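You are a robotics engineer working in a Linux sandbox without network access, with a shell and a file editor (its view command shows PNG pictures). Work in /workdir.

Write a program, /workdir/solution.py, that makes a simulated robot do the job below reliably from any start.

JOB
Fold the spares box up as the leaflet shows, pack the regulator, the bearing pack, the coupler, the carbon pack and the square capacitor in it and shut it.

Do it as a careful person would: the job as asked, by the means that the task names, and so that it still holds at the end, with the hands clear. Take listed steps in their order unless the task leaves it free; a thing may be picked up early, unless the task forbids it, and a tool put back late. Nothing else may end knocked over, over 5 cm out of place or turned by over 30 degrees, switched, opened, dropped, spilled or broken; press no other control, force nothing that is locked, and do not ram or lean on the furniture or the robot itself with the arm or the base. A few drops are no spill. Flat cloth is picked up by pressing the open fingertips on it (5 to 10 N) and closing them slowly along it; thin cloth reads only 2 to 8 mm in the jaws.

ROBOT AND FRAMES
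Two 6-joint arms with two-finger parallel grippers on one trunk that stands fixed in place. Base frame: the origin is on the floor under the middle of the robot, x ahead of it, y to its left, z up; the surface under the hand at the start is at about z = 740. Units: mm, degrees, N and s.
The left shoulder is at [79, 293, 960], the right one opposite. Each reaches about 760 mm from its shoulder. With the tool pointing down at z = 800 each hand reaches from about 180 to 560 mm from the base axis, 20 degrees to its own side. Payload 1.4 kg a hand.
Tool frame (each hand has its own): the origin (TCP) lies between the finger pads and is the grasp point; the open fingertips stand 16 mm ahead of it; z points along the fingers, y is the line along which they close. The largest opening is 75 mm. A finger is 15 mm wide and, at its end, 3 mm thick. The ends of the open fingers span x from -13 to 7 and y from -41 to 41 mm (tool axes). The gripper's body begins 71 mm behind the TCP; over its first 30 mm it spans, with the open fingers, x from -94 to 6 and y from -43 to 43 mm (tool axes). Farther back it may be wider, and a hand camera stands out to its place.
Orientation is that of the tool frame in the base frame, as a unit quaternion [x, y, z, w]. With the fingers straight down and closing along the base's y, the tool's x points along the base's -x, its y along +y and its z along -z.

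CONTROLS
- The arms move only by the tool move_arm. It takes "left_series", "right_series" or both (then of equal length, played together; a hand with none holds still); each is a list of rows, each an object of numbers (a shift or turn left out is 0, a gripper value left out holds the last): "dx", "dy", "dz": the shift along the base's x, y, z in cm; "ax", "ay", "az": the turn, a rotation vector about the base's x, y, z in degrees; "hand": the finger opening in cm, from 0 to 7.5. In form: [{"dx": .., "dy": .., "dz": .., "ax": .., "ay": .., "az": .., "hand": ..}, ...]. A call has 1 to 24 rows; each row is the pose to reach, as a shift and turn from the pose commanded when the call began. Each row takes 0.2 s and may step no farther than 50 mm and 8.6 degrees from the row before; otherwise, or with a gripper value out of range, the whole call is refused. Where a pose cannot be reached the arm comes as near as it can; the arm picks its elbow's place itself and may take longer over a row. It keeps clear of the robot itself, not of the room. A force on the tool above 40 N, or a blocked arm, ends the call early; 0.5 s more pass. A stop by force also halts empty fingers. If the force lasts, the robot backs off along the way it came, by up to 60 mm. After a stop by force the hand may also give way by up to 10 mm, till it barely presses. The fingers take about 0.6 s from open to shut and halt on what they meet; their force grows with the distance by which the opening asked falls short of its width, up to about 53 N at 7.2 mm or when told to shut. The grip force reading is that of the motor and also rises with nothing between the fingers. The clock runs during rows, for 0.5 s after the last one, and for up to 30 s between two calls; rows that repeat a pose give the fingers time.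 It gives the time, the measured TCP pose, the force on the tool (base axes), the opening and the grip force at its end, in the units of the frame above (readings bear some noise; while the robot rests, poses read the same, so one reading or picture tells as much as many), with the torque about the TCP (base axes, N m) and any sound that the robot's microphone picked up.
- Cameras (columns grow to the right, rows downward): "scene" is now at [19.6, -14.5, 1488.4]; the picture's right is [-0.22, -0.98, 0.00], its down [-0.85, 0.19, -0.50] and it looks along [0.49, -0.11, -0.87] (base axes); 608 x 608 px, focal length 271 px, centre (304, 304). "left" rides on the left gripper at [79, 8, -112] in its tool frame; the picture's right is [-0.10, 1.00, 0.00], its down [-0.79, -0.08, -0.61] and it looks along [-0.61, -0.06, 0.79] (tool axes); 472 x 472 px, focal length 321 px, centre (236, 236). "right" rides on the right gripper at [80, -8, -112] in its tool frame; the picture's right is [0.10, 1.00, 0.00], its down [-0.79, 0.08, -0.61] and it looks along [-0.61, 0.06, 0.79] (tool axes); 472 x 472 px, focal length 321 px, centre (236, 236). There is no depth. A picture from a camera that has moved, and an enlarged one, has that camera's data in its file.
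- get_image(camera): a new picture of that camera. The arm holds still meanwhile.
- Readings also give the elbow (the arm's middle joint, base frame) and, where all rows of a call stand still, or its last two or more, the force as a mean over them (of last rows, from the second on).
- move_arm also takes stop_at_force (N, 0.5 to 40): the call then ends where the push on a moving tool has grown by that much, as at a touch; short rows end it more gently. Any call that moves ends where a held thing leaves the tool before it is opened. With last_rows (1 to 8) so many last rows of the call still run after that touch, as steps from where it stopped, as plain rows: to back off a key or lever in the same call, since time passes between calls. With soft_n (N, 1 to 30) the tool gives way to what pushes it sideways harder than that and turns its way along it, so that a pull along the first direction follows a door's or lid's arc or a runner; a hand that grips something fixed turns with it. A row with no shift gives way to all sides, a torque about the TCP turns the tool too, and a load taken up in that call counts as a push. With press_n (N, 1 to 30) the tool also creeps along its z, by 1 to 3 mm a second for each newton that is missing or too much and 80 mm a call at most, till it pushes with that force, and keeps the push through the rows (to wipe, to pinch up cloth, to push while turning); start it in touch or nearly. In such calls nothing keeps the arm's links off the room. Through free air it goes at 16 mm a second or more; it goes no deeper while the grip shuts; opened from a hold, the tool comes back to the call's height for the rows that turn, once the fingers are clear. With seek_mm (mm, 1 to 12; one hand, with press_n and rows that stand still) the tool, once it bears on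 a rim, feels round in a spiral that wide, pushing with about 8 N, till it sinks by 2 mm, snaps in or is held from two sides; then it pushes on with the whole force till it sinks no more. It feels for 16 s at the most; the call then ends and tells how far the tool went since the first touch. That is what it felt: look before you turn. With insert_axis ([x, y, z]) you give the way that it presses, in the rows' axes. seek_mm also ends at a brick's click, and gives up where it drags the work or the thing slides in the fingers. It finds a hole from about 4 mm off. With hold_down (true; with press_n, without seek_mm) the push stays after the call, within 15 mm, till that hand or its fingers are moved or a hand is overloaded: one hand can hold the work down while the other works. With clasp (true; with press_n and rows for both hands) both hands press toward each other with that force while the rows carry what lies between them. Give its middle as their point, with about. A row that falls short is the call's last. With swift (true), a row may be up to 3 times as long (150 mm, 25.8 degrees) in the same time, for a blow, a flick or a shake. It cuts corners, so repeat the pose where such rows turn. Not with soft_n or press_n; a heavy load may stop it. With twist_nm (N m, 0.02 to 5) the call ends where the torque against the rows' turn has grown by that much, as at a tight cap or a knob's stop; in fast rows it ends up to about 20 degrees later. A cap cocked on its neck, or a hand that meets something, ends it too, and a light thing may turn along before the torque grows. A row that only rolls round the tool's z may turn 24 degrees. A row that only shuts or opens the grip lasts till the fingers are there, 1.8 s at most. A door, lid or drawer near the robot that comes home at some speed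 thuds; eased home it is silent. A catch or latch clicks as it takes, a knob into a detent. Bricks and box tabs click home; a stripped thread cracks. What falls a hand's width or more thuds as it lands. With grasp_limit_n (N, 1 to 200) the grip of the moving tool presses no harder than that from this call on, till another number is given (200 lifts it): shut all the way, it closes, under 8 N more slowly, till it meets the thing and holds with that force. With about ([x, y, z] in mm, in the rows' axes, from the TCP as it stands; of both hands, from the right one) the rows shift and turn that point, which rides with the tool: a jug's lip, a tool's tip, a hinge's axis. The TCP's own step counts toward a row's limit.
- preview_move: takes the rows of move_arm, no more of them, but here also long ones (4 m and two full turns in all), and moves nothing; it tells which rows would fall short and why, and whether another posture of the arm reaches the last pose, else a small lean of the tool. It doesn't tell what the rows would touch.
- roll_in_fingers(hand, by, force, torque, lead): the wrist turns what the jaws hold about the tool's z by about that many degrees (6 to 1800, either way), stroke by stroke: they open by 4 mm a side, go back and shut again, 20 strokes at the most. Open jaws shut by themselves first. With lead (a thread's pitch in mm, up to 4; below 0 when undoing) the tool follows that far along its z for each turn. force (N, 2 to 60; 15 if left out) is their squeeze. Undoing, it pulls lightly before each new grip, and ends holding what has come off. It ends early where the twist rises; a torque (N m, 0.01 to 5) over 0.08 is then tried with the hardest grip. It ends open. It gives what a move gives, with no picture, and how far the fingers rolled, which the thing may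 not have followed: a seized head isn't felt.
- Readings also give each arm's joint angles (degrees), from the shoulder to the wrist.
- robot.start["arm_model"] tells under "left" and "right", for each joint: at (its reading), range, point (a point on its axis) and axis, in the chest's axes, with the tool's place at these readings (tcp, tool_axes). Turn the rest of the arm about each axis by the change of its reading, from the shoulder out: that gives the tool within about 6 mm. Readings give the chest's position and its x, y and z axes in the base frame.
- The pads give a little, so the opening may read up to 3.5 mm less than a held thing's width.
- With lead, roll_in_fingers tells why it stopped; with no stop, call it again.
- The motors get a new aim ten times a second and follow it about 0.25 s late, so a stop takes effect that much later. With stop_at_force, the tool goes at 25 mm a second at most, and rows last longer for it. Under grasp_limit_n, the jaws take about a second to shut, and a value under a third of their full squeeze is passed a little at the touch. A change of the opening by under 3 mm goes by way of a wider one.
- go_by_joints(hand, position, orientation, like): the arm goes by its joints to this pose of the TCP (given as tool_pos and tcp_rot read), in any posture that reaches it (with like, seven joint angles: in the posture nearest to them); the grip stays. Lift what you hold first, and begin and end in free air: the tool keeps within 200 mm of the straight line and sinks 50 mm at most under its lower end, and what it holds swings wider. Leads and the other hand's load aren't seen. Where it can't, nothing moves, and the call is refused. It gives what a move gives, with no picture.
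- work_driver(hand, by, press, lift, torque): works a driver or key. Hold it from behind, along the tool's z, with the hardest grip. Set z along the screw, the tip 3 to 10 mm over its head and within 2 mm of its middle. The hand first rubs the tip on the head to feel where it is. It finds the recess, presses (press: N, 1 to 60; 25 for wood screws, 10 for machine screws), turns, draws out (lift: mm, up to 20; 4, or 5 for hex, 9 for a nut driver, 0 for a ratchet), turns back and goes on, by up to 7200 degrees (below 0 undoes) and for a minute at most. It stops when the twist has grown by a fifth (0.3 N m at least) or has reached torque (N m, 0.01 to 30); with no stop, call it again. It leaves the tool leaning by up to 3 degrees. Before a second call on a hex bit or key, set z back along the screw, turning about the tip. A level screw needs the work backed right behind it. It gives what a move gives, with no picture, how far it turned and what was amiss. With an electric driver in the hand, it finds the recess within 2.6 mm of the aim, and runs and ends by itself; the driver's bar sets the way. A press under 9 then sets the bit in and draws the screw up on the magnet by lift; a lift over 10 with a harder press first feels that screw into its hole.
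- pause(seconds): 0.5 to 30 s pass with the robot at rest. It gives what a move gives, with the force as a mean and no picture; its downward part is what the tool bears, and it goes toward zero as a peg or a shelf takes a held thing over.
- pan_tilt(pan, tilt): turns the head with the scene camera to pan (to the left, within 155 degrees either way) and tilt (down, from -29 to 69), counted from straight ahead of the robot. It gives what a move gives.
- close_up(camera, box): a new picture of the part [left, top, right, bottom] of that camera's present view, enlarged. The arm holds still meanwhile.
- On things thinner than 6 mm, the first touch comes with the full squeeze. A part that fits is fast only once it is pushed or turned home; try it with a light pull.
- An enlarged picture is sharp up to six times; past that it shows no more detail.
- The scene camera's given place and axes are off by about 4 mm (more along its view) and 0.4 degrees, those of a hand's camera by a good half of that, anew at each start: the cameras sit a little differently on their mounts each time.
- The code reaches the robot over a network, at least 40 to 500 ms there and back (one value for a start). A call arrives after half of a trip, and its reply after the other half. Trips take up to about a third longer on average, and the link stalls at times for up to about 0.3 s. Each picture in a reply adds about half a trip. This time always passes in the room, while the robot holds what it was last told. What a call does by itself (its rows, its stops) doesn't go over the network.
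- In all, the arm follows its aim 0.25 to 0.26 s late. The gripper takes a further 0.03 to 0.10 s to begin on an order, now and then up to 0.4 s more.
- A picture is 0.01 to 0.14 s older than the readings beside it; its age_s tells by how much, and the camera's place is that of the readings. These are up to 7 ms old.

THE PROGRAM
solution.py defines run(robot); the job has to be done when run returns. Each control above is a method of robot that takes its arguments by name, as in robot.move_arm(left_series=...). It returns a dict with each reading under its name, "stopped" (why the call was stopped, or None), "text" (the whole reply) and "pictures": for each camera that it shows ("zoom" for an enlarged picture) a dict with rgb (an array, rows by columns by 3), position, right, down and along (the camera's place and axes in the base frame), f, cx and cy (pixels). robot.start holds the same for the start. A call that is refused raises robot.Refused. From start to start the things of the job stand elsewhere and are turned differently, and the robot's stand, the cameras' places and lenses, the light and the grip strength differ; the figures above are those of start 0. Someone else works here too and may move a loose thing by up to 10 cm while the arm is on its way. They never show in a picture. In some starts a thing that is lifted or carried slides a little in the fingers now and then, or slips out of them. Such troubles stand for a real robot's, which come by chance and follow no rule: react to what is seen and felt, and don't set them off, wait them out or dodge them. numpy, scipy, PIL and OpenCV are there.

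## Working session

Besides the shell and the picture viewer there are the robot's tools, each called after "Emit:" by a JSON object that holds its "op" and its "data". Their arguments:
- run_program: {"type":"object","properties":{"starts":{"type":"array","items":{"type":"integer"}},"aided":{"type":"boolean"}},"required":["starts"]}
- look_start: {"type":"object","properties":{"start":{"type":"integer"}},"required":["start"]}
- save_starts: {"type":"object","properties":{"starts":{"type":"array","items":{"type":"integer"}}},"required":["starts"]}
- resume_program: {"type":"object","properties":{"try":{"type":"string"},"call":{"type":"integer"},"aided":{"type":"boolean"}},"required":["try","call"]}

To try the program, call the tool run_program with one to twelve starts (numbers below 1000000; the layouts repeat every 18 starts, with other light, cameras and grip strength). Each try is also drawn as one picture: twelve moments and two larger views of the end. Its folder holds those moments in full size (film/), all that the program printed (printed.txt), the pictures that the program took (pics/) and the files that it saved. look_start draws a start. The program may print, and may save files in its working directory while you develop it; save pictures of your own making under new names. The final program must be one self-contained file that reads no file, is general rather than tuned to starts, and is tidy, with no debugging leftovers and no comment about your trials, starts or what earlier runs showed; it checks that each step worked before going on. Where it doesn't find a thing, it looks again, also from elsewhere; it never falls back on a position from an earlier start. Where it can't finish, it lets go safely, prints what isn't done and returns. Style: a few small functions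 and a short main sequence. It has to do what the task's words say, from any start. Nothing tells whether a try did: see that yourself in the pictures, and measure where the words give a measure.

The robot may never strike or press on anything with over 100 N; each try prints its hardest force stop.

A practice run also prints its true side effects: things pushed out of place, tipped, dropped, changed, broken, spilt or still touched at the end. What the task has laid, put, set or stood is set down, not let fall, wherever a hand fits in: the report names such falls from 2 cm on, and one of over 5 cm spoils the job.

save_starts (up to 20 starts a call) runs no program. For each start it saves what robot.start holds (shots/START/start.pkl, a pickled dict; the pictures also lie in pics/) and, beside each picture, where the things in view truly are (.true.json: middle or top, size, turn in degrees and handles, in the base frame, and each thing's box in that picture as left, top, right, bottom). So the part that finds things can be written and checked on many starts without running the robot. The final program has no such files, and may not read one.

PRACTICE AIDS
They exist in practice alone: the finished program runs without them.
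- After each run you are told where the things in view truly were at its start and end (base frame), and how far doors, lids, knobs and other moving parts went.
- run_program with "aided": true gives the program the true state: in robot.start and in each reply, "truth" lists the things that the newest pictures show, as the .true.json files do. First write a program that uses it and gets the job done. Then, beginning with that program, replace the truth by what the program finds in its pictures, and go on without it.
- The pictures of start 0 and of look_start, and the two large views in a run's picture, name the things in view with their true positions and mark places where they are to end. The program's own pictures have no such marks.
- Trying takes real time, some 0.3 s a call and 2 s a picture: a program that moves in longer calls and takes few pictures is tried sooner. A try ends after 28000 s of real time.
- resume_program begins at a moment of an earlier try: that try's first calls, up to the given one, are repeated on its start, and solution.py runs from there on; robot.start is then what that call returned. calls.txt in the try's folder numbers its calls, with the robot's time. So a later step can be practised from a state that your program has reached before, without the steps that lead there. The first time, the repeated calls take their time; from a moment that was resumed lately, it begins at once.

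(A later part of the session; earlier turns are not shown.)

```bash
cd /workdir; cat src/fold.py src/push.py
```

```text
def stance(state, name, along, flip, skew):
    """For a hand at a panel's crease, its jaws closing across it, a maker of steps.

    A step puts a fingertip (1 the outer, -1 the inner, 0 between them) so far out from the crease and so far up.
    """
    parent, out, crease, outline = PANELS[name]
    R, t = panel_frames(state)[parent]
    axis = np.cross(out, Z)
    origin = t + (middle_of(name) + np.multiply.outer(along, axis) + np.multiply.outer(np.abs(skew), Z / 10)) @ R.T
    upright = rot(out, skew) @ rot(Z, flip) @ np.c_[-axis, out, -Z]
    plane = R @ np.c_[out, Z]

    def step(place, lean, width, finger=0, force=(0, 0), gap=None):
        place = place - polar(finger * (width if gap is None else gap) / 2, -lean)
        return Step(origin + place @ plane.T, R @ rot(axis, -lean) @ upright, width, plane @ force)
    return step


def depth_of(name):
    _, out, crease, outline = PANELS[name]
    return max(np.array(outline) @ out[:2]) - crease


def middle_of(name):
    """The point of a crease that lies across from the middle of the flap's far edge."""
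    _, out, _, outline = PANELS[name]
    corners = np.c_[outline, np.zeros(len(outline))]
    return corners[corners @ out > max(corners @ out) - 1].mean(0) - out * depth_of(name)


def squeeze_shapes(depth, pin, bite, angles, most_lean):
    """Fold angle, lean and opening at which jaws pinned beside the crease hold the flap, as far as they can."""
    for angle in angles:
        face = polar(CARD / 2, angle - 90) + (pin, -CARD / 2)
        edge, tip = polar(depth, angle) + face, polar(depth - bite, angle) + face
        lean = heading(edge) - np.degrees(np.arcsin(min(1, bite / np.hypot(*edge))))
        lean = heading(tip) if angle - heading(tip) > 90 else lean
        if lean > most_lean or edge @ polar(1, lean) < 5:
            return
        yield angle, -lean, max(edge @ polar(1, lean), tip @ polar(1, lean))


STANCES = dict(along=(-50, -25, 0, 25, 50), flip=(0, 180), skew=(0, 6, -6, 13, -13, 20, -20))
PRESS = (0, -25)


def let_go(at, foot, lean):
    return [at(foot, lean / 2, 75, -1, (0, -8)), at((foot[0], 6), -8, 75, -1), at((foot[0], 65), -4, 75, -1)]


def shifted(steps, shift):
    return [step._replace(tip=step.tip + shift) for step in steps]


def touch_down(rig, side, land):
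    """Land, once more where the jaws have missed their aim, and tell how far beside it they stand."""
    lead = np.zeros(3)
    for _ in range(4):
        rig.move(side, shifted(land[-2:], lead), 7)
        miss = (rig.tool(side).tip - land[-1].tip) * (1, 1, 0)
        lead -= 0.8 * miss
        if abs(miss @ land[-1].axes[:, 1]) < 1.8:
            break
    return miss


def peel_path(state, side, name, width=66, level=2, **how):
    """Clamp a flat flap between one fingertip at its edge and one that pins the card, and tip it up."""
    at, depth = stance(state, name, **how), depth_of(name)
    foot = depth + 3 - width, CARD / 2
    return ([at((depth + 5, up), 6, 75, 1) for up in (55, 9, -CARD / 2)],
            [at(foot, level - tilt, width - 7 - tilt / 4, -1, PRESS, width) for tilt in (4, 9, 15, 22, 29, 36, 42)],
            let_go(at, foot, -40))


def family(name):
    """A flap, the panel that bears it, and the panels that it bears."""
    return [each for each in NAMES if name in (each, PANELS[each][0])] + [PANELS[name][0]]


def peel_planner(rig, name):
    return single(rig, partial(peel_path, name=name), STANCES, family(name))


def roll_flap(rig, side, steps, name):
    """Roll the jaws over the pinning fingertip. It presses as hard as the arm may, and they grip as hard as it holds."""
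    arm, more = rig.arms[side], 1
    for step in steps:
        rig.move(side, [step._replace(force=more * step.force)], 6, grip=17 - 14 * abs(step.axes[2, 1]), rest=1)
        if step.force[2] < -20:
            more = np.clip(more + (28 - np.linalg.norm(arm.force)) / 60, 0.6, 1.3)
        note(rig, f"{step.width:.0f}:{arm.opening:.0f}/{arm.grip:.0f}/N{-arm.force[2]:.0f}/{now(rig, name)}".replace("N-", "N"))


def peel(rig, name):
    """Rock the jaws level until both fingertips bear, close them on the flap's edge, and tip it up."""
    plan, = arrange(rig, peel_planner(rig, name))
    side, arm, depth, lean, moments = plan.side, rig.arms[plan.side], depth_of(name), 6, []
    shift = touch_down(rig, side, approach(rig, plan)[0])
    at = stance(rig.state, name, *(plan.path.keywords[key] for key in STANCES))
    edge = partial(at, (depth + 5, -CARD / 2), finger=1, force=PRESS)
    while arm.grip < 11 and arm.opening > depth + 10 and lean > -5:
        shifted_over = max(moments) - moments[-1] if moments else 0
        closer = arm.width - 3.2 * (shifted_over > 0.3 or arm.width < 75)
        rig.move(side, shifted([edge(lean, arm.width), edge(lean, closer)], shift), 8, rest=1)
        moments.append(arm.moment @ rot(Z, rig.state[2]) @ np.cross(PANELS[name][1], Z))
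        if arm.width < 75: note(rig, f"{lean:.1f}:{arm.opening:.0f}/{arm.grip:.0f}/{max(moments) - moments[-1]:.1f}")
        lean -= np.interp(max(moments) - moments[-1], (0.3, 1.2), (0.7, 0.2))
    _, roll, leave = plan.path(rig.state, width=arm.opening, level=lean + 1.5)
    roll_flap(rig, side, shifted(roll, shift), name)
    rig.move(side, shifted(leave, shift), 20)


def roll_over(at, foot, depth, pin, bite, angles):
    shapes = list(squeeze_shapes(depth, pin, bite, np.linspace(*angles, 100), 40))
    shapes = [shapes[i] for i in np.linspace(0, len(shapes) - 1, 9).astype(int)]
    return shapes[0], [at(foot, lean, width - np.interp(angle, (60, 135), (14, 5)), -1, PRESS, width)
                       for angle, lean, width in shapes], let_go(at, foot, shapes[-1][1])


def flap(state, name):
    """A flap's depth and angle. The wall top and the inner wall fold as one flap."""
    return (53.4, state[ANGLE[name]] + state[ANGLE["inner wall"]]) if name == "wall top" else (depth_of(name), state[ANGLE[name]])


def squeeze_path(state, side, name, peak, **how):
    """Pin the card beside the crease with one fingertip and roll the flap over toward it with the other."""
    depth, angle = flap(state, name)
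    at, edge = stance(lying(state), name, **how), polar(depth, angle)
    pin = min(75 - 6 - edge[0], depth + 8, 34 if name == "wall top" else 99)
    foot, lean = (-pin, CARD / 2), np.interp(edge[1], (7, 16), (1, -4))
    bite = min(edge[1] + lean - 3, depth - 0.6 * pin)
    (_, start, gap), roll, leave = roll_over(at, foot, depth, pin, bite, (angle, peak))
    start = min(lean, start + 2)
    land = [at((-pin, up), lean, 75, -1) for up in (max(55, height_of(state, name) + 20), 12, CARD / 2)]
    catch = [at(foot, lean, 75, -1, (0, -10)), at(foot, start, 75, -1, PRESS), at(foot, start, roll[0].width, -1, PRESS, gap)]
    return land, catch + roll, leave + [raised(leave[-1], 70 * ("lid" in name))]


def lying(state):
    return with_angles(state, {"front wall": 0, "back wall": 0, "lid": 0})


def height_of(state, name):
    return on_panels(state, RIM_PANEL, RIM_POINT)[RIM_PANEL == NAMES.index(name), 2].max() - TABLE


def snap_path(state, side, name, peak, **how):
    """Catch a straight flap by its edge while the panel that bears it stands off the table, and press that down."""
    parent, out, depth = *PANELS[name][:2], flap(state, name)[0]
    at, (R, t), (S, s) = stance(lying(state), name, **how), panel_frames(state)[parent], panel_frames(state)["floor"]
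    pin = min(26, 73 - depth)
    spot = middle_of(name) - out * pin + Z * CARD / 2
    x, height = ((R @ spot + t - s) @ S - middle_of(name)) @ np.c_[out, Z]
    z = min(0.85 * height, 27)
    lean = np.degrees(np.arcsin(z / 78))
    gap, bite = polar(depth + pin, lean + heading(out @ R.T @ S @ np.c_[out, Z]) * z / height)
    bite = min(bite, 0.72 * depth)
    (_, _, end), roll, leave = roll_over(at, (x, CARD / 2), depth, pin - 4, bite, (np.degrees(np.arcsin(bite / depth)), peak))
    land = [at((x, up), lean, 75, -1) for up in (height_of(state, name) + 55, z + 10, z)]
    catch = [at((x, z), lean, gap - 3, -1), at((x, z / 2), lean / 2, (gap + end) / 2 - 5, -1, (0, -5)),
             at((x, CARD / 2), 0, end - 8, -1, (0, -16), end)]
    return land, catch + roll, leave


def squeeze(rig, name, peak):
    angle, is_side = flap(rig.state, name)[1], "side" in name
    maker = snap_path if angle < 15 and not is_side else squeeze_path
    choices = STANCES if is_side else dict(STANCES, along=(-12, 12))
    plan, = arrange(rig, single(rig, partial(maker, name=name, peak=peak), choices, NAMES if "lid" in name else family(name)))
    land, roll, leave = approach(rig, plan)
    shift = touch_down(rig, plan.side, land)
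    roll_flap(rig, plan.side, shifted(roll, shift), name)
    if angle > 50 or not is_side:
        rig.robot.pause(seconds=8)
    rig.move(plan.side, shifted(leave, shift), 20)


def grab_path(state, side, name, peak, **how):
    """Take a flap that stands clear of the table between the pads and turn it up."""
    at = stance(lying(state), name, **how)
    land = [at((5, up), 40, 66, -1) for up in (130, 75, 46)]
    bend = [at((5, 4 + polar(width, 40)[1]), 40, width, -1) for width in (45, 28, 21, 14, 7)]
    bend += [at(polar(9, angle), 90 - angle, 0) for angle in np.linspace(50, peak, 4)]
    return land, bend, [at((6, 35), 25, 0), at((2, 45), 25, 60, -1), at((2, 130), 15, 60, -1)]


GRABS = dict(along=(-15, 15), flip=(0, 180), skew=(0, 15, -15, 30, -30, 45, -45))


def grab_planner(rig, name):
    return single(rig, partial(grab_path, name=name, peak=85), GRABS, ["lid", name])


def grab(rig, name):
    plan, = arrange(rig, grab_planner(rig, name))
    land, bend, leave = approach(rig, plan)
    rig.move(plan.side, land, 10)
    for stage in (bend[:2], bend[2:3], bend[3:4], bend[4:5], bend[5:6], bend[6:]):
        rig.move(plan.side, stage, 8, grip=30, rest=1)
        tell(rig, "grab", plan.side)
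    rig.move(plan.side, leave, 15)


DOWN = np.diag([-1.0, 1, -1])
SHUT_FINGERS = np.array([(x, y * (2.5 + up / 7), -up) for up in np.arange(0, 50, 4.0)
                         for x in (6, -6 - 0.9 * up) for y in (1, -1)])


def leaning(side, point, lean, sway=0):
    """The turn that makes hanging fingers at a point lean away from the shoulder and sway across that."""
    way = heading(point - BASE[side])
    return rot(Z, way) @ rot(Y, -lean) @ rot(X, sway) @ rot(Z, -way)


def with_angles(state, angles):
    state = state.copy()
    state[[ANGLE[name] for name in angles]] = list(angles.values())
    return state


def hold_path(state, side, x, y, roll, lean, sway):
    """Shut fingers come down on the floor of the box."""
    R, t = panel_frames(state)["floor"]
    spot = t + np.stack([x, y, x * 0 + CARD / 2], -1) @ R.T
    hold = Step(spot, leaning(side, spot, lean, sway) @ rot(Z, heading(spot - BASE[side]) + roll) @ DOWN, 0, -18 * Z)
    return [raised(hold, 75), raised(hold, 10), hold],


HOLDS = dict(x=(-50, 0, 50), y=(-110, -50, 0, 55, 150), roll=(-80, 0, 80), lean=(0, 15, 30, 42), sway=(-20, 0, 20))


def with_hold(rig, maker, choices, touches, holds):
    """A planner for work of one hand that leaves the other room to hold the box down."""
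    def planner(state):
        teams = []
        for work in plans(rig, state, maker, choices, touches)[:6]:
            if work.score < -5 or teams and worst(teams[-1]) > min(8, work.score):
                break
            beside = swept(work.side, sum(work.path(state)[:2], []), 25)
            teams.append((work, plans(rig, state, hold_path, holds, (), [other(work.side)], beside)[0]))
        return max(teams, key=worst, default=(work, work))
    return planner


@contextmanager
def held_down(rig, hold):
    above, near, down = hold.path(rig.state)[0]
    travel(rig, hold.side, above)
    rig.move(hold.side, [near, down._replace(force=-3 * Z)], 12)
    rig.move(hold.side, [down._replace(tip=rig.tool(hold.side).tip)], 12)
    yield
    rig.move(hold.side, [raised(down, 0), above], 15)


def ear_path(state, side, name, peak, first, last, lean, sway):
    """Shut fingers come down behind an ear and push it round its crease, low down and tips first."""
    _, out, crease, outline = PANELS[name]
    path = []
    for angle in np.linspace(state[ANGLE[name]] - 22, peak, 9):
        R, t = panel_frames(with_angles(state, {name: angle}))[name]
        spot, push = t + R @ (out * (crease + 44) + (103 * np.sign(outline[0][0]), 0, -CARD / 2)), R[:, 2]
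        axes = leaning(side, spot, lean, sway) @ rot(Z, heading(-push) + first + (last - first) * max(0, angle) / peak) @ DOWN
        ahead = np.degrees(np.arcsin(axes[..., :2, 2] @ push[:2]))
        axes = rot(unit(np.cross(push, Z)), np.maximum(0, np.interp(angle, (35, 90), (14, -25)) - ahead)) @ axes
        corners = SHUT_FINGERS @ np.swapaxes(axes, -1, -2)
        leading = np.where(corners[..., 2] < 34, corners @ R @ (Z - 0.5 * out), -99).argmax(-1)
        lead = np.einsum("...ij,...j->...i", axes, SHUT_FINGERS[leading])
        force = push * np.interp(angle - state[ANGLE[name]], (0, 15), (0, 1.2))
        path.append(Step((spot - lead) * (1, 1, 0) + (TABLE + 13) * Z, axes, 0, force))
    off = path[-1]._replace(tip=path[-1].tip + (18 * R @ out - 12 * push) * (1, 1, 0))
    return [raised(path[0], 60)], path, [raised(off, 0), raised(off, 60)]


EAR_PUSHES = dict(first=(-80, -30, 0, 30, 80), last=(-140, -110, -55, 0, 55, 110, 140), lean=(-28, -14, 0, 12, 24), sway=(-22, 0, 22))


def ear_planner(rig, name):
    return with_hold(rig, partial(ear_path, name=name, peak=155), EAR_PUSHES, family(name), HOLDS)


def push_ear(rig, name):
    work, hold = arrange(rig, ear_planner(rig, name))
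    with held_down(rig, hold):
        _, push, leave = approach(rig, work)
        rig.move(work.side, push, 10, rest=12)
        tell(rig, "ear", work.side)
        rig.move(work.side, leave, 20)
```

```bash
cd /workdir; cat src/swing.py src/lid.py src/main.py src/dev.py src/e.py
```

```text
def pinch_path(state, side, name, moves, **how):
    """Pinch a standing wall, carry it through some moves (each a turn and a shift), and let go at the last."""
    at, out = stance(state, name, **how), polar(40, state[ANGLE[name]])[0]
    down = [at((out, 80), 0, 45), at((out, 18), 0, 45), at((out / 2, 18), 0, 22), at((0, 18), 0, 0)]

    def carried(step, R, t):
        return step._replace(tip=step.tip @ R.T + t, axes=R @ step.axes)
    up = [at((0, 18), 0, 0), at((2, 18), 0, 40), at((2, 80), 0, 40)]
    return down, [carried(down[-1], *move) for move in moves], [carried(step, *moves[-1]) for step in up]


def tipping(state, name, angle):
    """The move of the tray that folds a crease to this angle while its flap stays on the table."""
    (R, t), (S, s) = (panel_frames(with_angles(state, {name: a}))[name] for a in (0, angle))
    return R @ S.T, t - R @ S.T @ s


PINCHES = dict(along=(-55, -25, 0, 25, 55), flip=(0, 180), skew=(0, 10, -10, 20, -20, 30, -30))


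def sliding(state, place):
    """The moves that take the box step by step to another place."""
    R, t = panel_frames(state)["floor"]
    frames = [panel_frames(between)["floor"] for between in np.linspace(state, placed(state, place), 7)]
    return [(S @ R.T, s - S @ R.T @ t + up * Z) for (S, s), up in zip(frames + frames[-1:], [6] * 7 + [0])]


def upright_sides(state):
    return [wall for wall in SIDES if state[ANGLE[wall]] > 55]


def pinches(rig, state, moves):
    return [plan for wall in upright_sides(state)
            for plan in plans(rig, state, partial(pinch_path, name=wall, moves=moves), PINCHES, NAMES)]


def slide(rig, stop):
    plan = best(pinches(rig, rig.state, sliding(rig.state, stop)))
    down, along, up = approach(rig, plan)
    rig.move(plan.side, down, 12, grip=30, rest=2)
    rig.move(plan.side, along, 12, grip=30, rest=2)
    rig.state[PLACE] = stop
    rig.move(plan.side, up, 12, grip=30)
    review(rig)


PLACES = np.array(list(product(range(265, 561, 20), range(-320, 321, 20), range(-25, 246, 10))), float)


def placed(state, place):
    return np.r_[place, state[3:]]


def apart(places, place):
    return np.linalg.norm((places - place) * (1, 1, 2), axis=-1)


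def box_room(rig, places):
    """The least room that the box would have at some places, to the things about it and before it would tip off the table."""
    middle = places * (1, 1, 0)
    spots = on_panels(placed(rig.state, 0 * Z), RIM_PANEL[::5], RIM_POINT[::5]) @ rot(Z, -places[..., 2]) + middle[..., None, :]
    gaps = [np.linalg.norm(spots - part.centre, axis=-1) - np.hypot(*part.size[:2]) / 2 - 6
            for name, part in rig.room.parts.items() if name not in rig.packed]
    gaps = np.min([rig.room.distance(spots) - 15, to_block(spots, *PLATE) - 20, *gaps], axis=(0, -1))
    return np.min([gaps, rig.room.inside_edge(spots.mean(-2)) - 70, rig.room.inside_edge(middle) - 55], axis=0)


def route(rig, start, end, stops, legs=3):
    """The stops on a way for the box from one place to another, each made with one pinch. Empty if there is none."""
    state, least = placed(rig.state, start), min(0, box_room(rig, start)) - 3
    stops = np.r_[[end], stops[np.argsort(apart(stops, start) ** 2 * (legs - 1) + apart(stops, end) ** 2)[:400 * (legs > 1)]]]
    clear = np.min([box_room(rig, np.linspace(place, stops, 7)) for place in (start, end)], axis=(0, 1)) > least
    for stop in stops[clear][:13:4]:
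        if best(pinches(rig, state, sliding(state, stop))).score > 0:
            rest = route(rig, stop, end, stops, legs - 1) if apart(stop, end) else []
            if rest or not apart(stop, end):
                return [stop] + rest
    return []


def better_place(rig, planner, score):
    """The route to the place for the box that best combines more ease for some work with a short way there."""
    here, places, tried = rig.state[PLACE], PLACES[box_room(rig, PLACES) > 0], set()
    hopes = np.minimum(10, max(score, -50) + apart(places, here))
    while upright_sides(rig.state) and np.any(better := hopes > max(score + 3, -4)):
        i = np.argmax(hopes - apart(places, here) / 50 + 99 * better)
        if i not in tried:
            tried.add(i)
            hopes = np.minimum(hopes, max(worst(planner(placed(rig.state, places[i]))), -50) + apart(places, places[i]))
        elif way := route(rig, here, places[i], places):
            return way
        else:
            hopes[apart(places, places[i]) < 30] = -99
    return []


def arrange(rig, planner):
    """Slide the box to where some work is easy, unless it is easy enough here, and give the plans for that work."""
    team = planner(rig.state)
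    for enough in (3, -1, -1, -1):
        if worst(team) >= enough:
            break
        way = better_place(rig, planner, worst(team))
        for stop in way:
            slide(rig, stop)
        if not way and worst(team) < -3:
            with ignoring(rig, *KINDS):
                way = better_place(rig, planner, worst(team))
            clear_table(rig, way)
        team = planner(rig.state)
    show(*team)
    if worst(team) < -8:
        raise Trouble("there is no room for the hands")
    return team


def bow_planner(rig, name, peak):
    """A planner for taking the tray by a side and tipping it onto a flat flap."""
    def planner(state):
        moves = [tipping(state, name, peak * share) for share in np.sin(np.linspace(0, np.pi, 9))]
        swung = on_panels(state, SPOT_PANEL, SPOTS)[SPOTS @ PANELS[name][1] < -150] @ moves[4][0].T + moves[4][1]
        card = swung, -15 if name == "front wall" else -50
        return [best(plan._replace(score=min(plan.score, ease(rig, plan.side, plan.path(state)[1][4:5], card), swing_room(state, moves)))
                     for plan in pinches(rig, state, moves))]
    return planner


def swing_room(state, moves):
    spots = on_panels(state, SPOT_PANEL, SPOTS)
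    stops = np.array([spots @ R.T + t for R, t in moves])
    return to_block(np.linspace(stops[:-1], stops[1:], 8), *PLATE).min() - 20


def bow(rig, name, peak):
    plan, = arrange(rig, bow_planner(rig, name, peak))
    down, tip, up = approach(rig, plan)
    rig.move(plan.side, down, 12, rest=3)
    rig.move(plan.side, [step._replace(force=-4 * Z) for step in tip[:5]], 10, rest=25)
    tell(rig, "tipped", plan.side)
    rig.move(plan.side, tip[5:] + up, 14)


def raise_path(state, side, **how):
    """A leaning finger goes under the front wall and raises it."""
    at, start = partial(stance(state, "front wall", **how), finger=1), state[ANGLE["front wall"]]
    top = state[ANGLE["wall top"]] + state[ANGLE["inner wall"]]
    rise = []
    for angle in np.linspace(start, 86, 6):
        corner = polar(50, angle)
        up = max(5, corner[1] * 0.66)
        ends = [corner * min(1, up / corner[1]), corner, corner + polar(54, angle + top)]
        rise.append((max(x - (z - up) * np.tan(np.radians(LEAN)) for x, z in ends) + 2, up))
    clear = max(50, (polar(50, start) + polar(54, start + top))[0]) + 12
    return ([at((clear + 10, 80), LEAN, 75)], [at(place, LEAN, 75) for place in [(clear, 8)] + rise],
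            [at(place, LEAN, 75) for place in ((45, 35), (85, 60), (90, 100))])


def roll_path(state, side, **how):
    """One finger raises the front wall, the other turns the inner wall down behind it, and the jaws press it home."""
    at, (above, rise, _) = partial(stance(state, "front wall", **how), finger=1), raise_path(state, side, **how)
    rise += [at((4, 34), LEAN, 48), at((4, 34), 34, 48), at((4, 33), 22, 46)]
    over = [at((3, 28), 15, 44), at((3, 22), 11, 42), at((3, 16), 7, 34), at((2, 14), 2, 27)]
    home = [at((x, 16), lean, width, force=(0, -5), gap=max(width, 10))
            for x, lean, width in ((8, -10, 29), (8, -10, 22), (8, -10, 16), (8, -10, 10), (8, -10, 0), (2, 0, 0), (1, 4, 0))]
    return above, rise, over, home, [at((5, 16), -4, 0, force=(0, -5), gap=10)], [at((12, 14), 0, 36), at((12, 110), 0, 36)]


LEAN = 48
ROLLS = dict(along=(-10, 10), flip=(0, 180), skew=(0, 12, -12, 24, -24))
FLOOR_HOLDS = dict(HOLDS, y=(-10, 15))


def raise_wall(rig, name):
    work, hold = arrange(rig, with_hold(rig, raise_path, ROLLS, NAMES, FLOOR_HOLDS))
    with held_down(rig, hold):
        _, rise, leave = approach(rig, work)
        rig.guide(work.side, rise, most=14)
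        rig.move(work.side, leave, 15)


def roll_wall(rig, name):
    work, hold = arrange(rig, with_hold(rig, roll_path, ROLLS, NAMES, FLOOR_HOLDS))
    with held_down(rig, hold):
        _, rise, over, home, settle, leave = approach(rig, work)
        force = rig.guide(work.side, rise, most=14)
    rig.guide(work.side, [step._replace(force=force) for step in over], most=16)
    for step in home:
        rig.move(work.side, [step], 8, grip=30, rest=2)
        tell(rig, "home", work.side)
    rig.move(work.side, settle, 8, grip=8, rest=5)
    tell(rig, "soft", work.side)
    rig.move(work.side, leave, 15)


def clamp_path(state, side, **how):
    """Take the tray by its double front wall, lean out of the lid's way with loose jaws, and leave."""
    at = stance(state, "front wall", **how)
    return ([at((-3, 90), 0, 40), at((-3, 31), 0, 40), at((-3, 31), 0, 0)],
            [at((2, 32), 0, 28, 1), at((3, 38), 16, 40, 1), at((4, 40), 32, 45, 1)],
            [at((10, 52), 32, 45, 1), at((70, 75), 25, 45, 1), at((85, 155), 0, 45, 1)])


def on_lid(wall, lid, far):
    return polar(48, wall) + polar(far, wall + lid)


def lid_path(state, side, **how):
    """Shut fingers come from behind the lid's edge, raise the back wall by it, and bring the lid over."""
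    at, walls = stance(state, "back wall", **how), np.linspace(state[ANGLE["back wall"]], 90, 6)

    def behind(wall, lid, gap=3):
        lean, short = np.interp(wall, (35, 75), (42, 26)), np.interp(lid, (10, 43), (32, 78))
        face = max(wall + lid, 98 - lean)
        tip = on_lid(wall, lid, 153) - polar(short, face) + polar(gap, face - 90)
        return at(tip, lean, 0, force=polar(1.7, face + 90))
    start = behind(walls[0], -2, 14)
    return ([drawn_back(start, 110), drawn_back(start, 0)],
            [behind(*angles) for angles in [*zip(walls, np.linspace(0, 10, 6)), (90, 20)]],
            [behind(90, 32), behind(90, 43)], [behind(90, 51), behind(90, 58)])


def backing_path(state, side, lean, whole=False, **how):
    """Shut fingers stand on the table behind the box; the whole path also leads there from the lid, and away."""
    at = stance(state, "back wall", **how)
    come = [at((-30, 115), 26, 0), at((30, 85), lean, 0), at((26, 10), lean, 0)]
    stand = [at((10, 6), lean, 0), at((10, -1), lean, 0, force=(0, -17))]
    return (come, stand, [at((18, 6), lean, 0), at((30, 90), lean, 0)]) if whole else (stand,)


def tuck_path(state, side, **how):
    """One open finger keeps the lid down, the other presses the lid flap in, and together they take it into the box."""
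    at = partial(stance(state, "front wall", **how), finger=-1)
    spot = lambda lid, far: polar(far, 90 - lid) + (-163, 50)
    return ([at((-66, 155), 0, 75), at(spot(65, 107), -2, 75, force=(0, -1))],
            [at(spot(66, 96), -3, 70, force=(-1.5, -1)), at(spot(66, 86), -3, 62, force=(-3.5, -1))],
            [at(spot(73, 86), 2, 62, force=(-3.5, -1)), at(spot(80, 86), 7, 62, force=(-3.5, -2))],
            [at(spot(81, 86), 7, 75, force=(0, -2)), at(spot(86, 86), 0, 75, force=(0, -6)), at(spot(92, 86), -5, 75, force=(0, -10))],
            [at(spot(88, 86), -5, 75), at((-82, 130), 0, 75)])


LID_PUSHES = dict(along=(-40, 0, 40), flip=(0, 180), skew=(0, 15, -15, 30, -30))
CLAMPS = dict(along=(-60, 0, 60), flip=(0, 180), skew=(0, 15, -15, 30, -30, 40, -40))


def shut_planner(rig):
    """A planner for the four parts that the two hands play in shutting the lid."""
    def planner(state):
        lift = plans(rig, state, lid_path, LID_PUSHES, NAMES)[0]
        lift = lift._replace(score=min(lift.score, rig.room.inside_edge(panel_frames(state)["floor"][1]) - 105))
        if lift.score < -5:
            return [lift]
        front = [other(lift.side)]
        clamp = plans(rig, state, clamp_path, CLAMPS, NAMES, front, swept(lift.side, lift.path(state)[1], 5))[0]
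        tuck = plans(rig, state, tuck_path, LID_PUSHES, NAMES, front)[0]
        beside = swept(tuck.side, sum(tuck.path(state)[:4], []), 15)
        return lift, clamp, tuck, plans(rig, state, backing_path, dict(LID_PUSHES, lean=(8, 16, 24)), NAMES, [lift.side], beside)[0]
    return planner


def shut(rig, name):
    lift, clamp, tuck, backing = arrange(rig, shut_planner(rig))
    front, rear = clamp.side, lift.side
    take, lean_out, leave = approach(rig, clamp)
    rig.move(front, take, 12, grip=25, rest=6)
    reach, up, over, down = approach(rig, lift)
    for side, stage, pace in ((rear, reach, 15), (rear, up, 10), (front, lean_out, 8), (rear, over, 8),
                              (front, leave[:2], 12), (rear, down, 8), (front, leave[2:], 20)):
        rig.move(side, stage, pace)
        tell(rig, "lid", side)
    travel_lid(rig)
    above, on_top = tuck.path(rig.state)[0]
    rig.move(front, [above], 15)
    look(rig, front)
    (_, on_top), *press, off = tuck.path(rig.state)
    rig.move(front, [on_top], 8)
    come, stand, go = backing.path(rig.state, whole=True)
    rig.move(rear, come + stand, 12)
    for step in sum(press, []):
        rig.move(front, [step], 6, rest=1)
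        tell(rig, "tuck", front)
    rig.robot.pause(seconds=10)
    rig.move(rear, go, 12)
    rig.move(front, off, 12)


def fold(rig, name, least, way, tries=4, **how):
    """Work on a flap in some way until it rests at this angle at least."""
    while flap(rig.state, name)[1] < least:
        if not tries:
            raise Trouble(f"the {name} does not stay folded")
        tries -= 1
        stage(rig, way, name)
        try:
            way(rig, name, **how)
        except Trouble as trouble:
            print(f"{name}: {trouble}")
            withdraw(rig)
        review(rig, name)


def handle(rig, name, way, done, tries=6):
    """Move a part in some way until that has worked, and find it anew after any mishap."""
    for _ in range(tries):
        stage(rig, way, name)
        try:
            way(rig, name)
            park(rig, *HANDS)
            if done(name):
                return
        except Trouble as trouble:
            print(trouble)
            withdraw(rig)
            locate(rig, name)
    raise Trouble(f"the {name} could not be moved")


def clear_table(rig, stops=((380, -110, 115), (380, -110, 175))):
    for name in 2 * sorted(set(KINDS) - set(rig.packed), key=lambda name: to_box(rig, rig.room.parts[name].centre[None])):
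        handle(rig, name, partial(clear_away, stops=stops), bool)


def easiest_first(rig, names, planner):
    left = list(names)
    while left:
        left.sort(key=lambda name: worst(planner(rig, name)(rig.state)))
        yield left.pop()


def fold_sides(rig):
    for name in easiest_first(rig, SIDES, peel_planner):
        fold(rig, name, 5, peel)
        fold(rig, name, 82, squeeze, tries=6, peak=146)


def fold_ears(rig):
    for name in easiest_first(rig, EARS, ear_planner):
        fold(rig, name, 80, push_ear)


def fold_front(rig):
    if rig.state[ANGLE["wall top"]] < 50:
        fold(rig, "front wall", 9, bow, peak=55)
        fold(rig, "front wall", 25, raise_wall)
        fold(rig, "wall top", 55, squeeze, peak=125)
    fold(rig, "front wall", 30, raise_wall)
    fold(rig, "wall top", 170, roll_wall)


def fold_lid(rig):
    fold(rig, "back wall", 16, bow, peak=70)
    for name in easiest_first(rig, WINGS + ["lid flap"], grab_planner):
        fold(rig, name, 20, grab)
    for name in WINGS:
        fold(rig, name, 85, squeeze, peak=148)
    fold(rig, "lid flap", 58, squeeze, peak=120)


def pack_parts(rig):
    arrange(rig, pack_planner(rig))
    for name in KINDS:
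        if name not in rig.packed:
            handle(rig, name, pack, rig.packed.count)


def shut_lid(rig):
    fold(rig, "lid", 82, shut, tries=1)


STAGES = clear_table, fold_sides, fold_ears, fold_front, fold_lid, pack_parts, shut_lid


# ---- development only
import pickle, json, copy, time as _t
np.set_printoptions(precision=1, suppress=True, linewidth=200)
class Spy:
    def __init__(s, robot, n=0): s.r=robot; s.n=n; s.start=robot.start; s.Refused=robot.Refused; s.T={}; s.log=open('log.jsonl','w'); s.marks=open('marks.pkl','wb'); s.note(robot.start)
    def note(s, r):
        s.fresh={t['name']:t for t in r.get('truth',[])}; s.T.update(s.fresh); s.last=r
    def __getattr__(s, name):
        def f(**k):
            s.n+=1; r=getattr(s.r,name)(**k)
            if name!='preview_move':
                s.note(r); [print('  SOUND',s.n,k,v) for k,v in r.items() if 'sound' in k or 'hear' in k]; d={a:v for a,v in r.items() if a!='pictures'}; d.update(n=s.n,call=name)
                if 'rig' in s.__dict__: d['arms']={h:{a:getattr(x,a) for a in('goal','load','told','way','friction')} for h,x in s.rig.arms.items()}; d['state']=s.rig.state
                s.log.write(json.dumps(d,default=lambda a:a.tolist())+'\n'); s.log.flush()
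            return r
        return f
def short(n): return ''.join(w[0] for w in n.split())
def true_state(rig):
    T=rig.robot.fresh; s=rig.state.copy()
    if 'spares box' in T: b=T['spares box']; s[:3]=*b['centre'][:2],s[2]+(b['yaw']-s[2]+180)%360-180
    for n,i in ANGLE.items():
        if 'spares box '+n in T: s[i]=T['spares box '+n]['now']
    return s
def cheat(rig):
    scene_view(rig,on_panels(true_state(rig),RIM_PANEL,RIM_POINT)); rig.state=true_state(rig)
    rig.spread[:17]=0; rig.spread[:,:17]=0; rig.doubt(list(range(17)),[.5,.5,.4]+[.2 if 'spares box '+n in rig.robot.fresh else 3 for n in NAMES[1:]])
SEEN={}
def tell(rig,tag='',side=None):
    T=rig.robot.fresh; b=T.get('spares box',{}); x=''
    if side: a=rig.arms[side]; B=rot(Z,-rig.state[2]); I=lambda v:np.round(v).astype(int); x=f"w{a.opening:.0f} g{a.grip:.0f} F{I(-B@a.force)} at{I(B@(rig.tool(side).tip-[*rig.state[:2],TABLE]))} dp{I(B@(forward(side,a.q)[0]-forward(side,a.goal)[0]))}"
    print(f"[{rig.robot.n}] {tag} {x} box {[int(v) for v in b.get('centre',[])[:2]+[b.get('yaw',0)]]}{' tilt%d'%b['tilt'] if b.get('tilt') else ''} "+' '.join(f"{short(n[11:])}={t['now']:.0f}" for n,t in sorted(T.items()) if abs(t.get('now',0)-SEEN.get(n,0))>.9)); SEEN.update({n:t['now'] for n,t in T.items() if abs(t.get('now',0)-SEEN.get(n,0))>.9})
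def mark(rig):
    d={k:v for k,v in rig.__dict__.items() if k not in('robot','arms','overview','room')}; d['parts']={k:tuple(v) for k,v in rig.room.parts.items()} if hasattr(rig,'room') else {}
    pickle.dump((rig.robot.n,d,{h:a.__dict__ for h,a in rig.arms.items()},None),rig.robot.marks); rig.robot.marks.flush()
def begin(robot,saved=None):
    rig=Rig.__new__(Rig)
    if saved:
        import glob
        f=open(glob.glob('/workdir/runs/%s*/marks.pkl'%saved[0])[0],'rb'); M={}
        try:
            while 1: m=pickle.load(f); M[m[0]]=m[1:]
        except EOFError: pass
        d,arms,ov=M[saved[1]]; rig.__dict__.update(d); rig.robot=Spy(robot,saved[1]); rig.arms={}
        for h in arms: rig.arms[h]=Arm.__new__(Arm); rig.arms[h].__dict__.update(arms[h]); rig.arms[h].friction=FRICTION.copy() if rig.arms[h].friction.ndim==1 else rig.arms[h].friction; rig.arms[h].grip=0
        rig.overview=View.__new__(View); rig.room=Room.__new__(Room); rig.overview.__dict__,rig.room.__dict__=pickle.load(open(glob.glob('/workdir/runs/%s*/room.pkl'%saved[0])[0],'rb')); rig.room.parts={k:Part(*v) for k,v in d['parts'].items()}; keep(rig)
    else:
        rig.__init__(Spy(robot)); rig.overview=View(rig,'scene',robot.start['pictures']['scene'])
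    rig.robot.rig=rig
    return rig
_move=Rig.move
def _m(s,*a,**k):
    mark(s); r=_move(s,*a,**k); mark(s); return r
Rig.move=_m
def show(*ps): print('  plan',' | '.join(f"{p.side[0]}{p.score:.0f} "+' '.join(f'{k[:2]}={v:.0f}' for k,v in p.path.keywords.items() if isinstance(v,(float,int))) for p in ps if p.path))
def stage(rig,way,name): way=getattr(way,'func',way); mark(rig); rig.way=way.__name__; print(f'\n== [{rig.robot.n}] {way.__name__} {name}',end=' ',flush=True)
def review(rig,*names):
    for h in HANDS:
        if rig.tool(h).tip[2]<TABLE+200: rig.robot.get_image(camera=h)
    park(rig,*HANDS); cheat(rig); tell(rig,'RESULT')
def travel_lid(rig): cheat(rig)
def after_carry(rig,side,name):
    try: sight_part(rig,side,name,rig.room.parts[name])
    except Trouble as e: print(e)
def cheat_tell(rig): scene_view(rig,on_panels(true_state(rig),RIM_PANEL,RIM_POINT)); tell(rig,'   ')
def check(rig): cheat(rig); tell(rig)

def now(rig,name): return round(rig.robot.fresh.get('spares box '+name,{}).get('now',-1))
def keep(rig): pickle.dump((rig.overview.__dict__,dict(rig.room.__dict__,parts={})),open('room.pkl','wb')); mark(rig)
def note(rig,text,part=None):
    t=rig.robot.fresh.get(part[0]) if part and part[1] else None
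    print(text,np.r_[(part[1].centre-t['centre'])[:2],(part[1].yaw-t['yaw']+45)%90-45].round().astype(int) if t else '',end='; ')
def run(robot):
    import traceback, contextlib
    saved=SAVED.get(round(robot.start['clock'])) if robot.start['clock']>1 else None
    rig=begin(robot,saved); msg='DONE'
    with open('dbg.txt','w',buffering=1) as f, contextlib.redirect_stdout(f):
      try:
        if not saved: survey(rig); keep(rig)
        for g in STAGES[saved[2] if saved else 0:LAST]: g(rig)
      except Exception as e: msg='END %r %s'%(e,[(f.name,f.lineno) for f in traceback.extract_tb(e.__traceback__)][-3:]); print(msg)
    print(msg,'cpu %.0f'%_t.process_time())
SAVED={}; LAST=2
```

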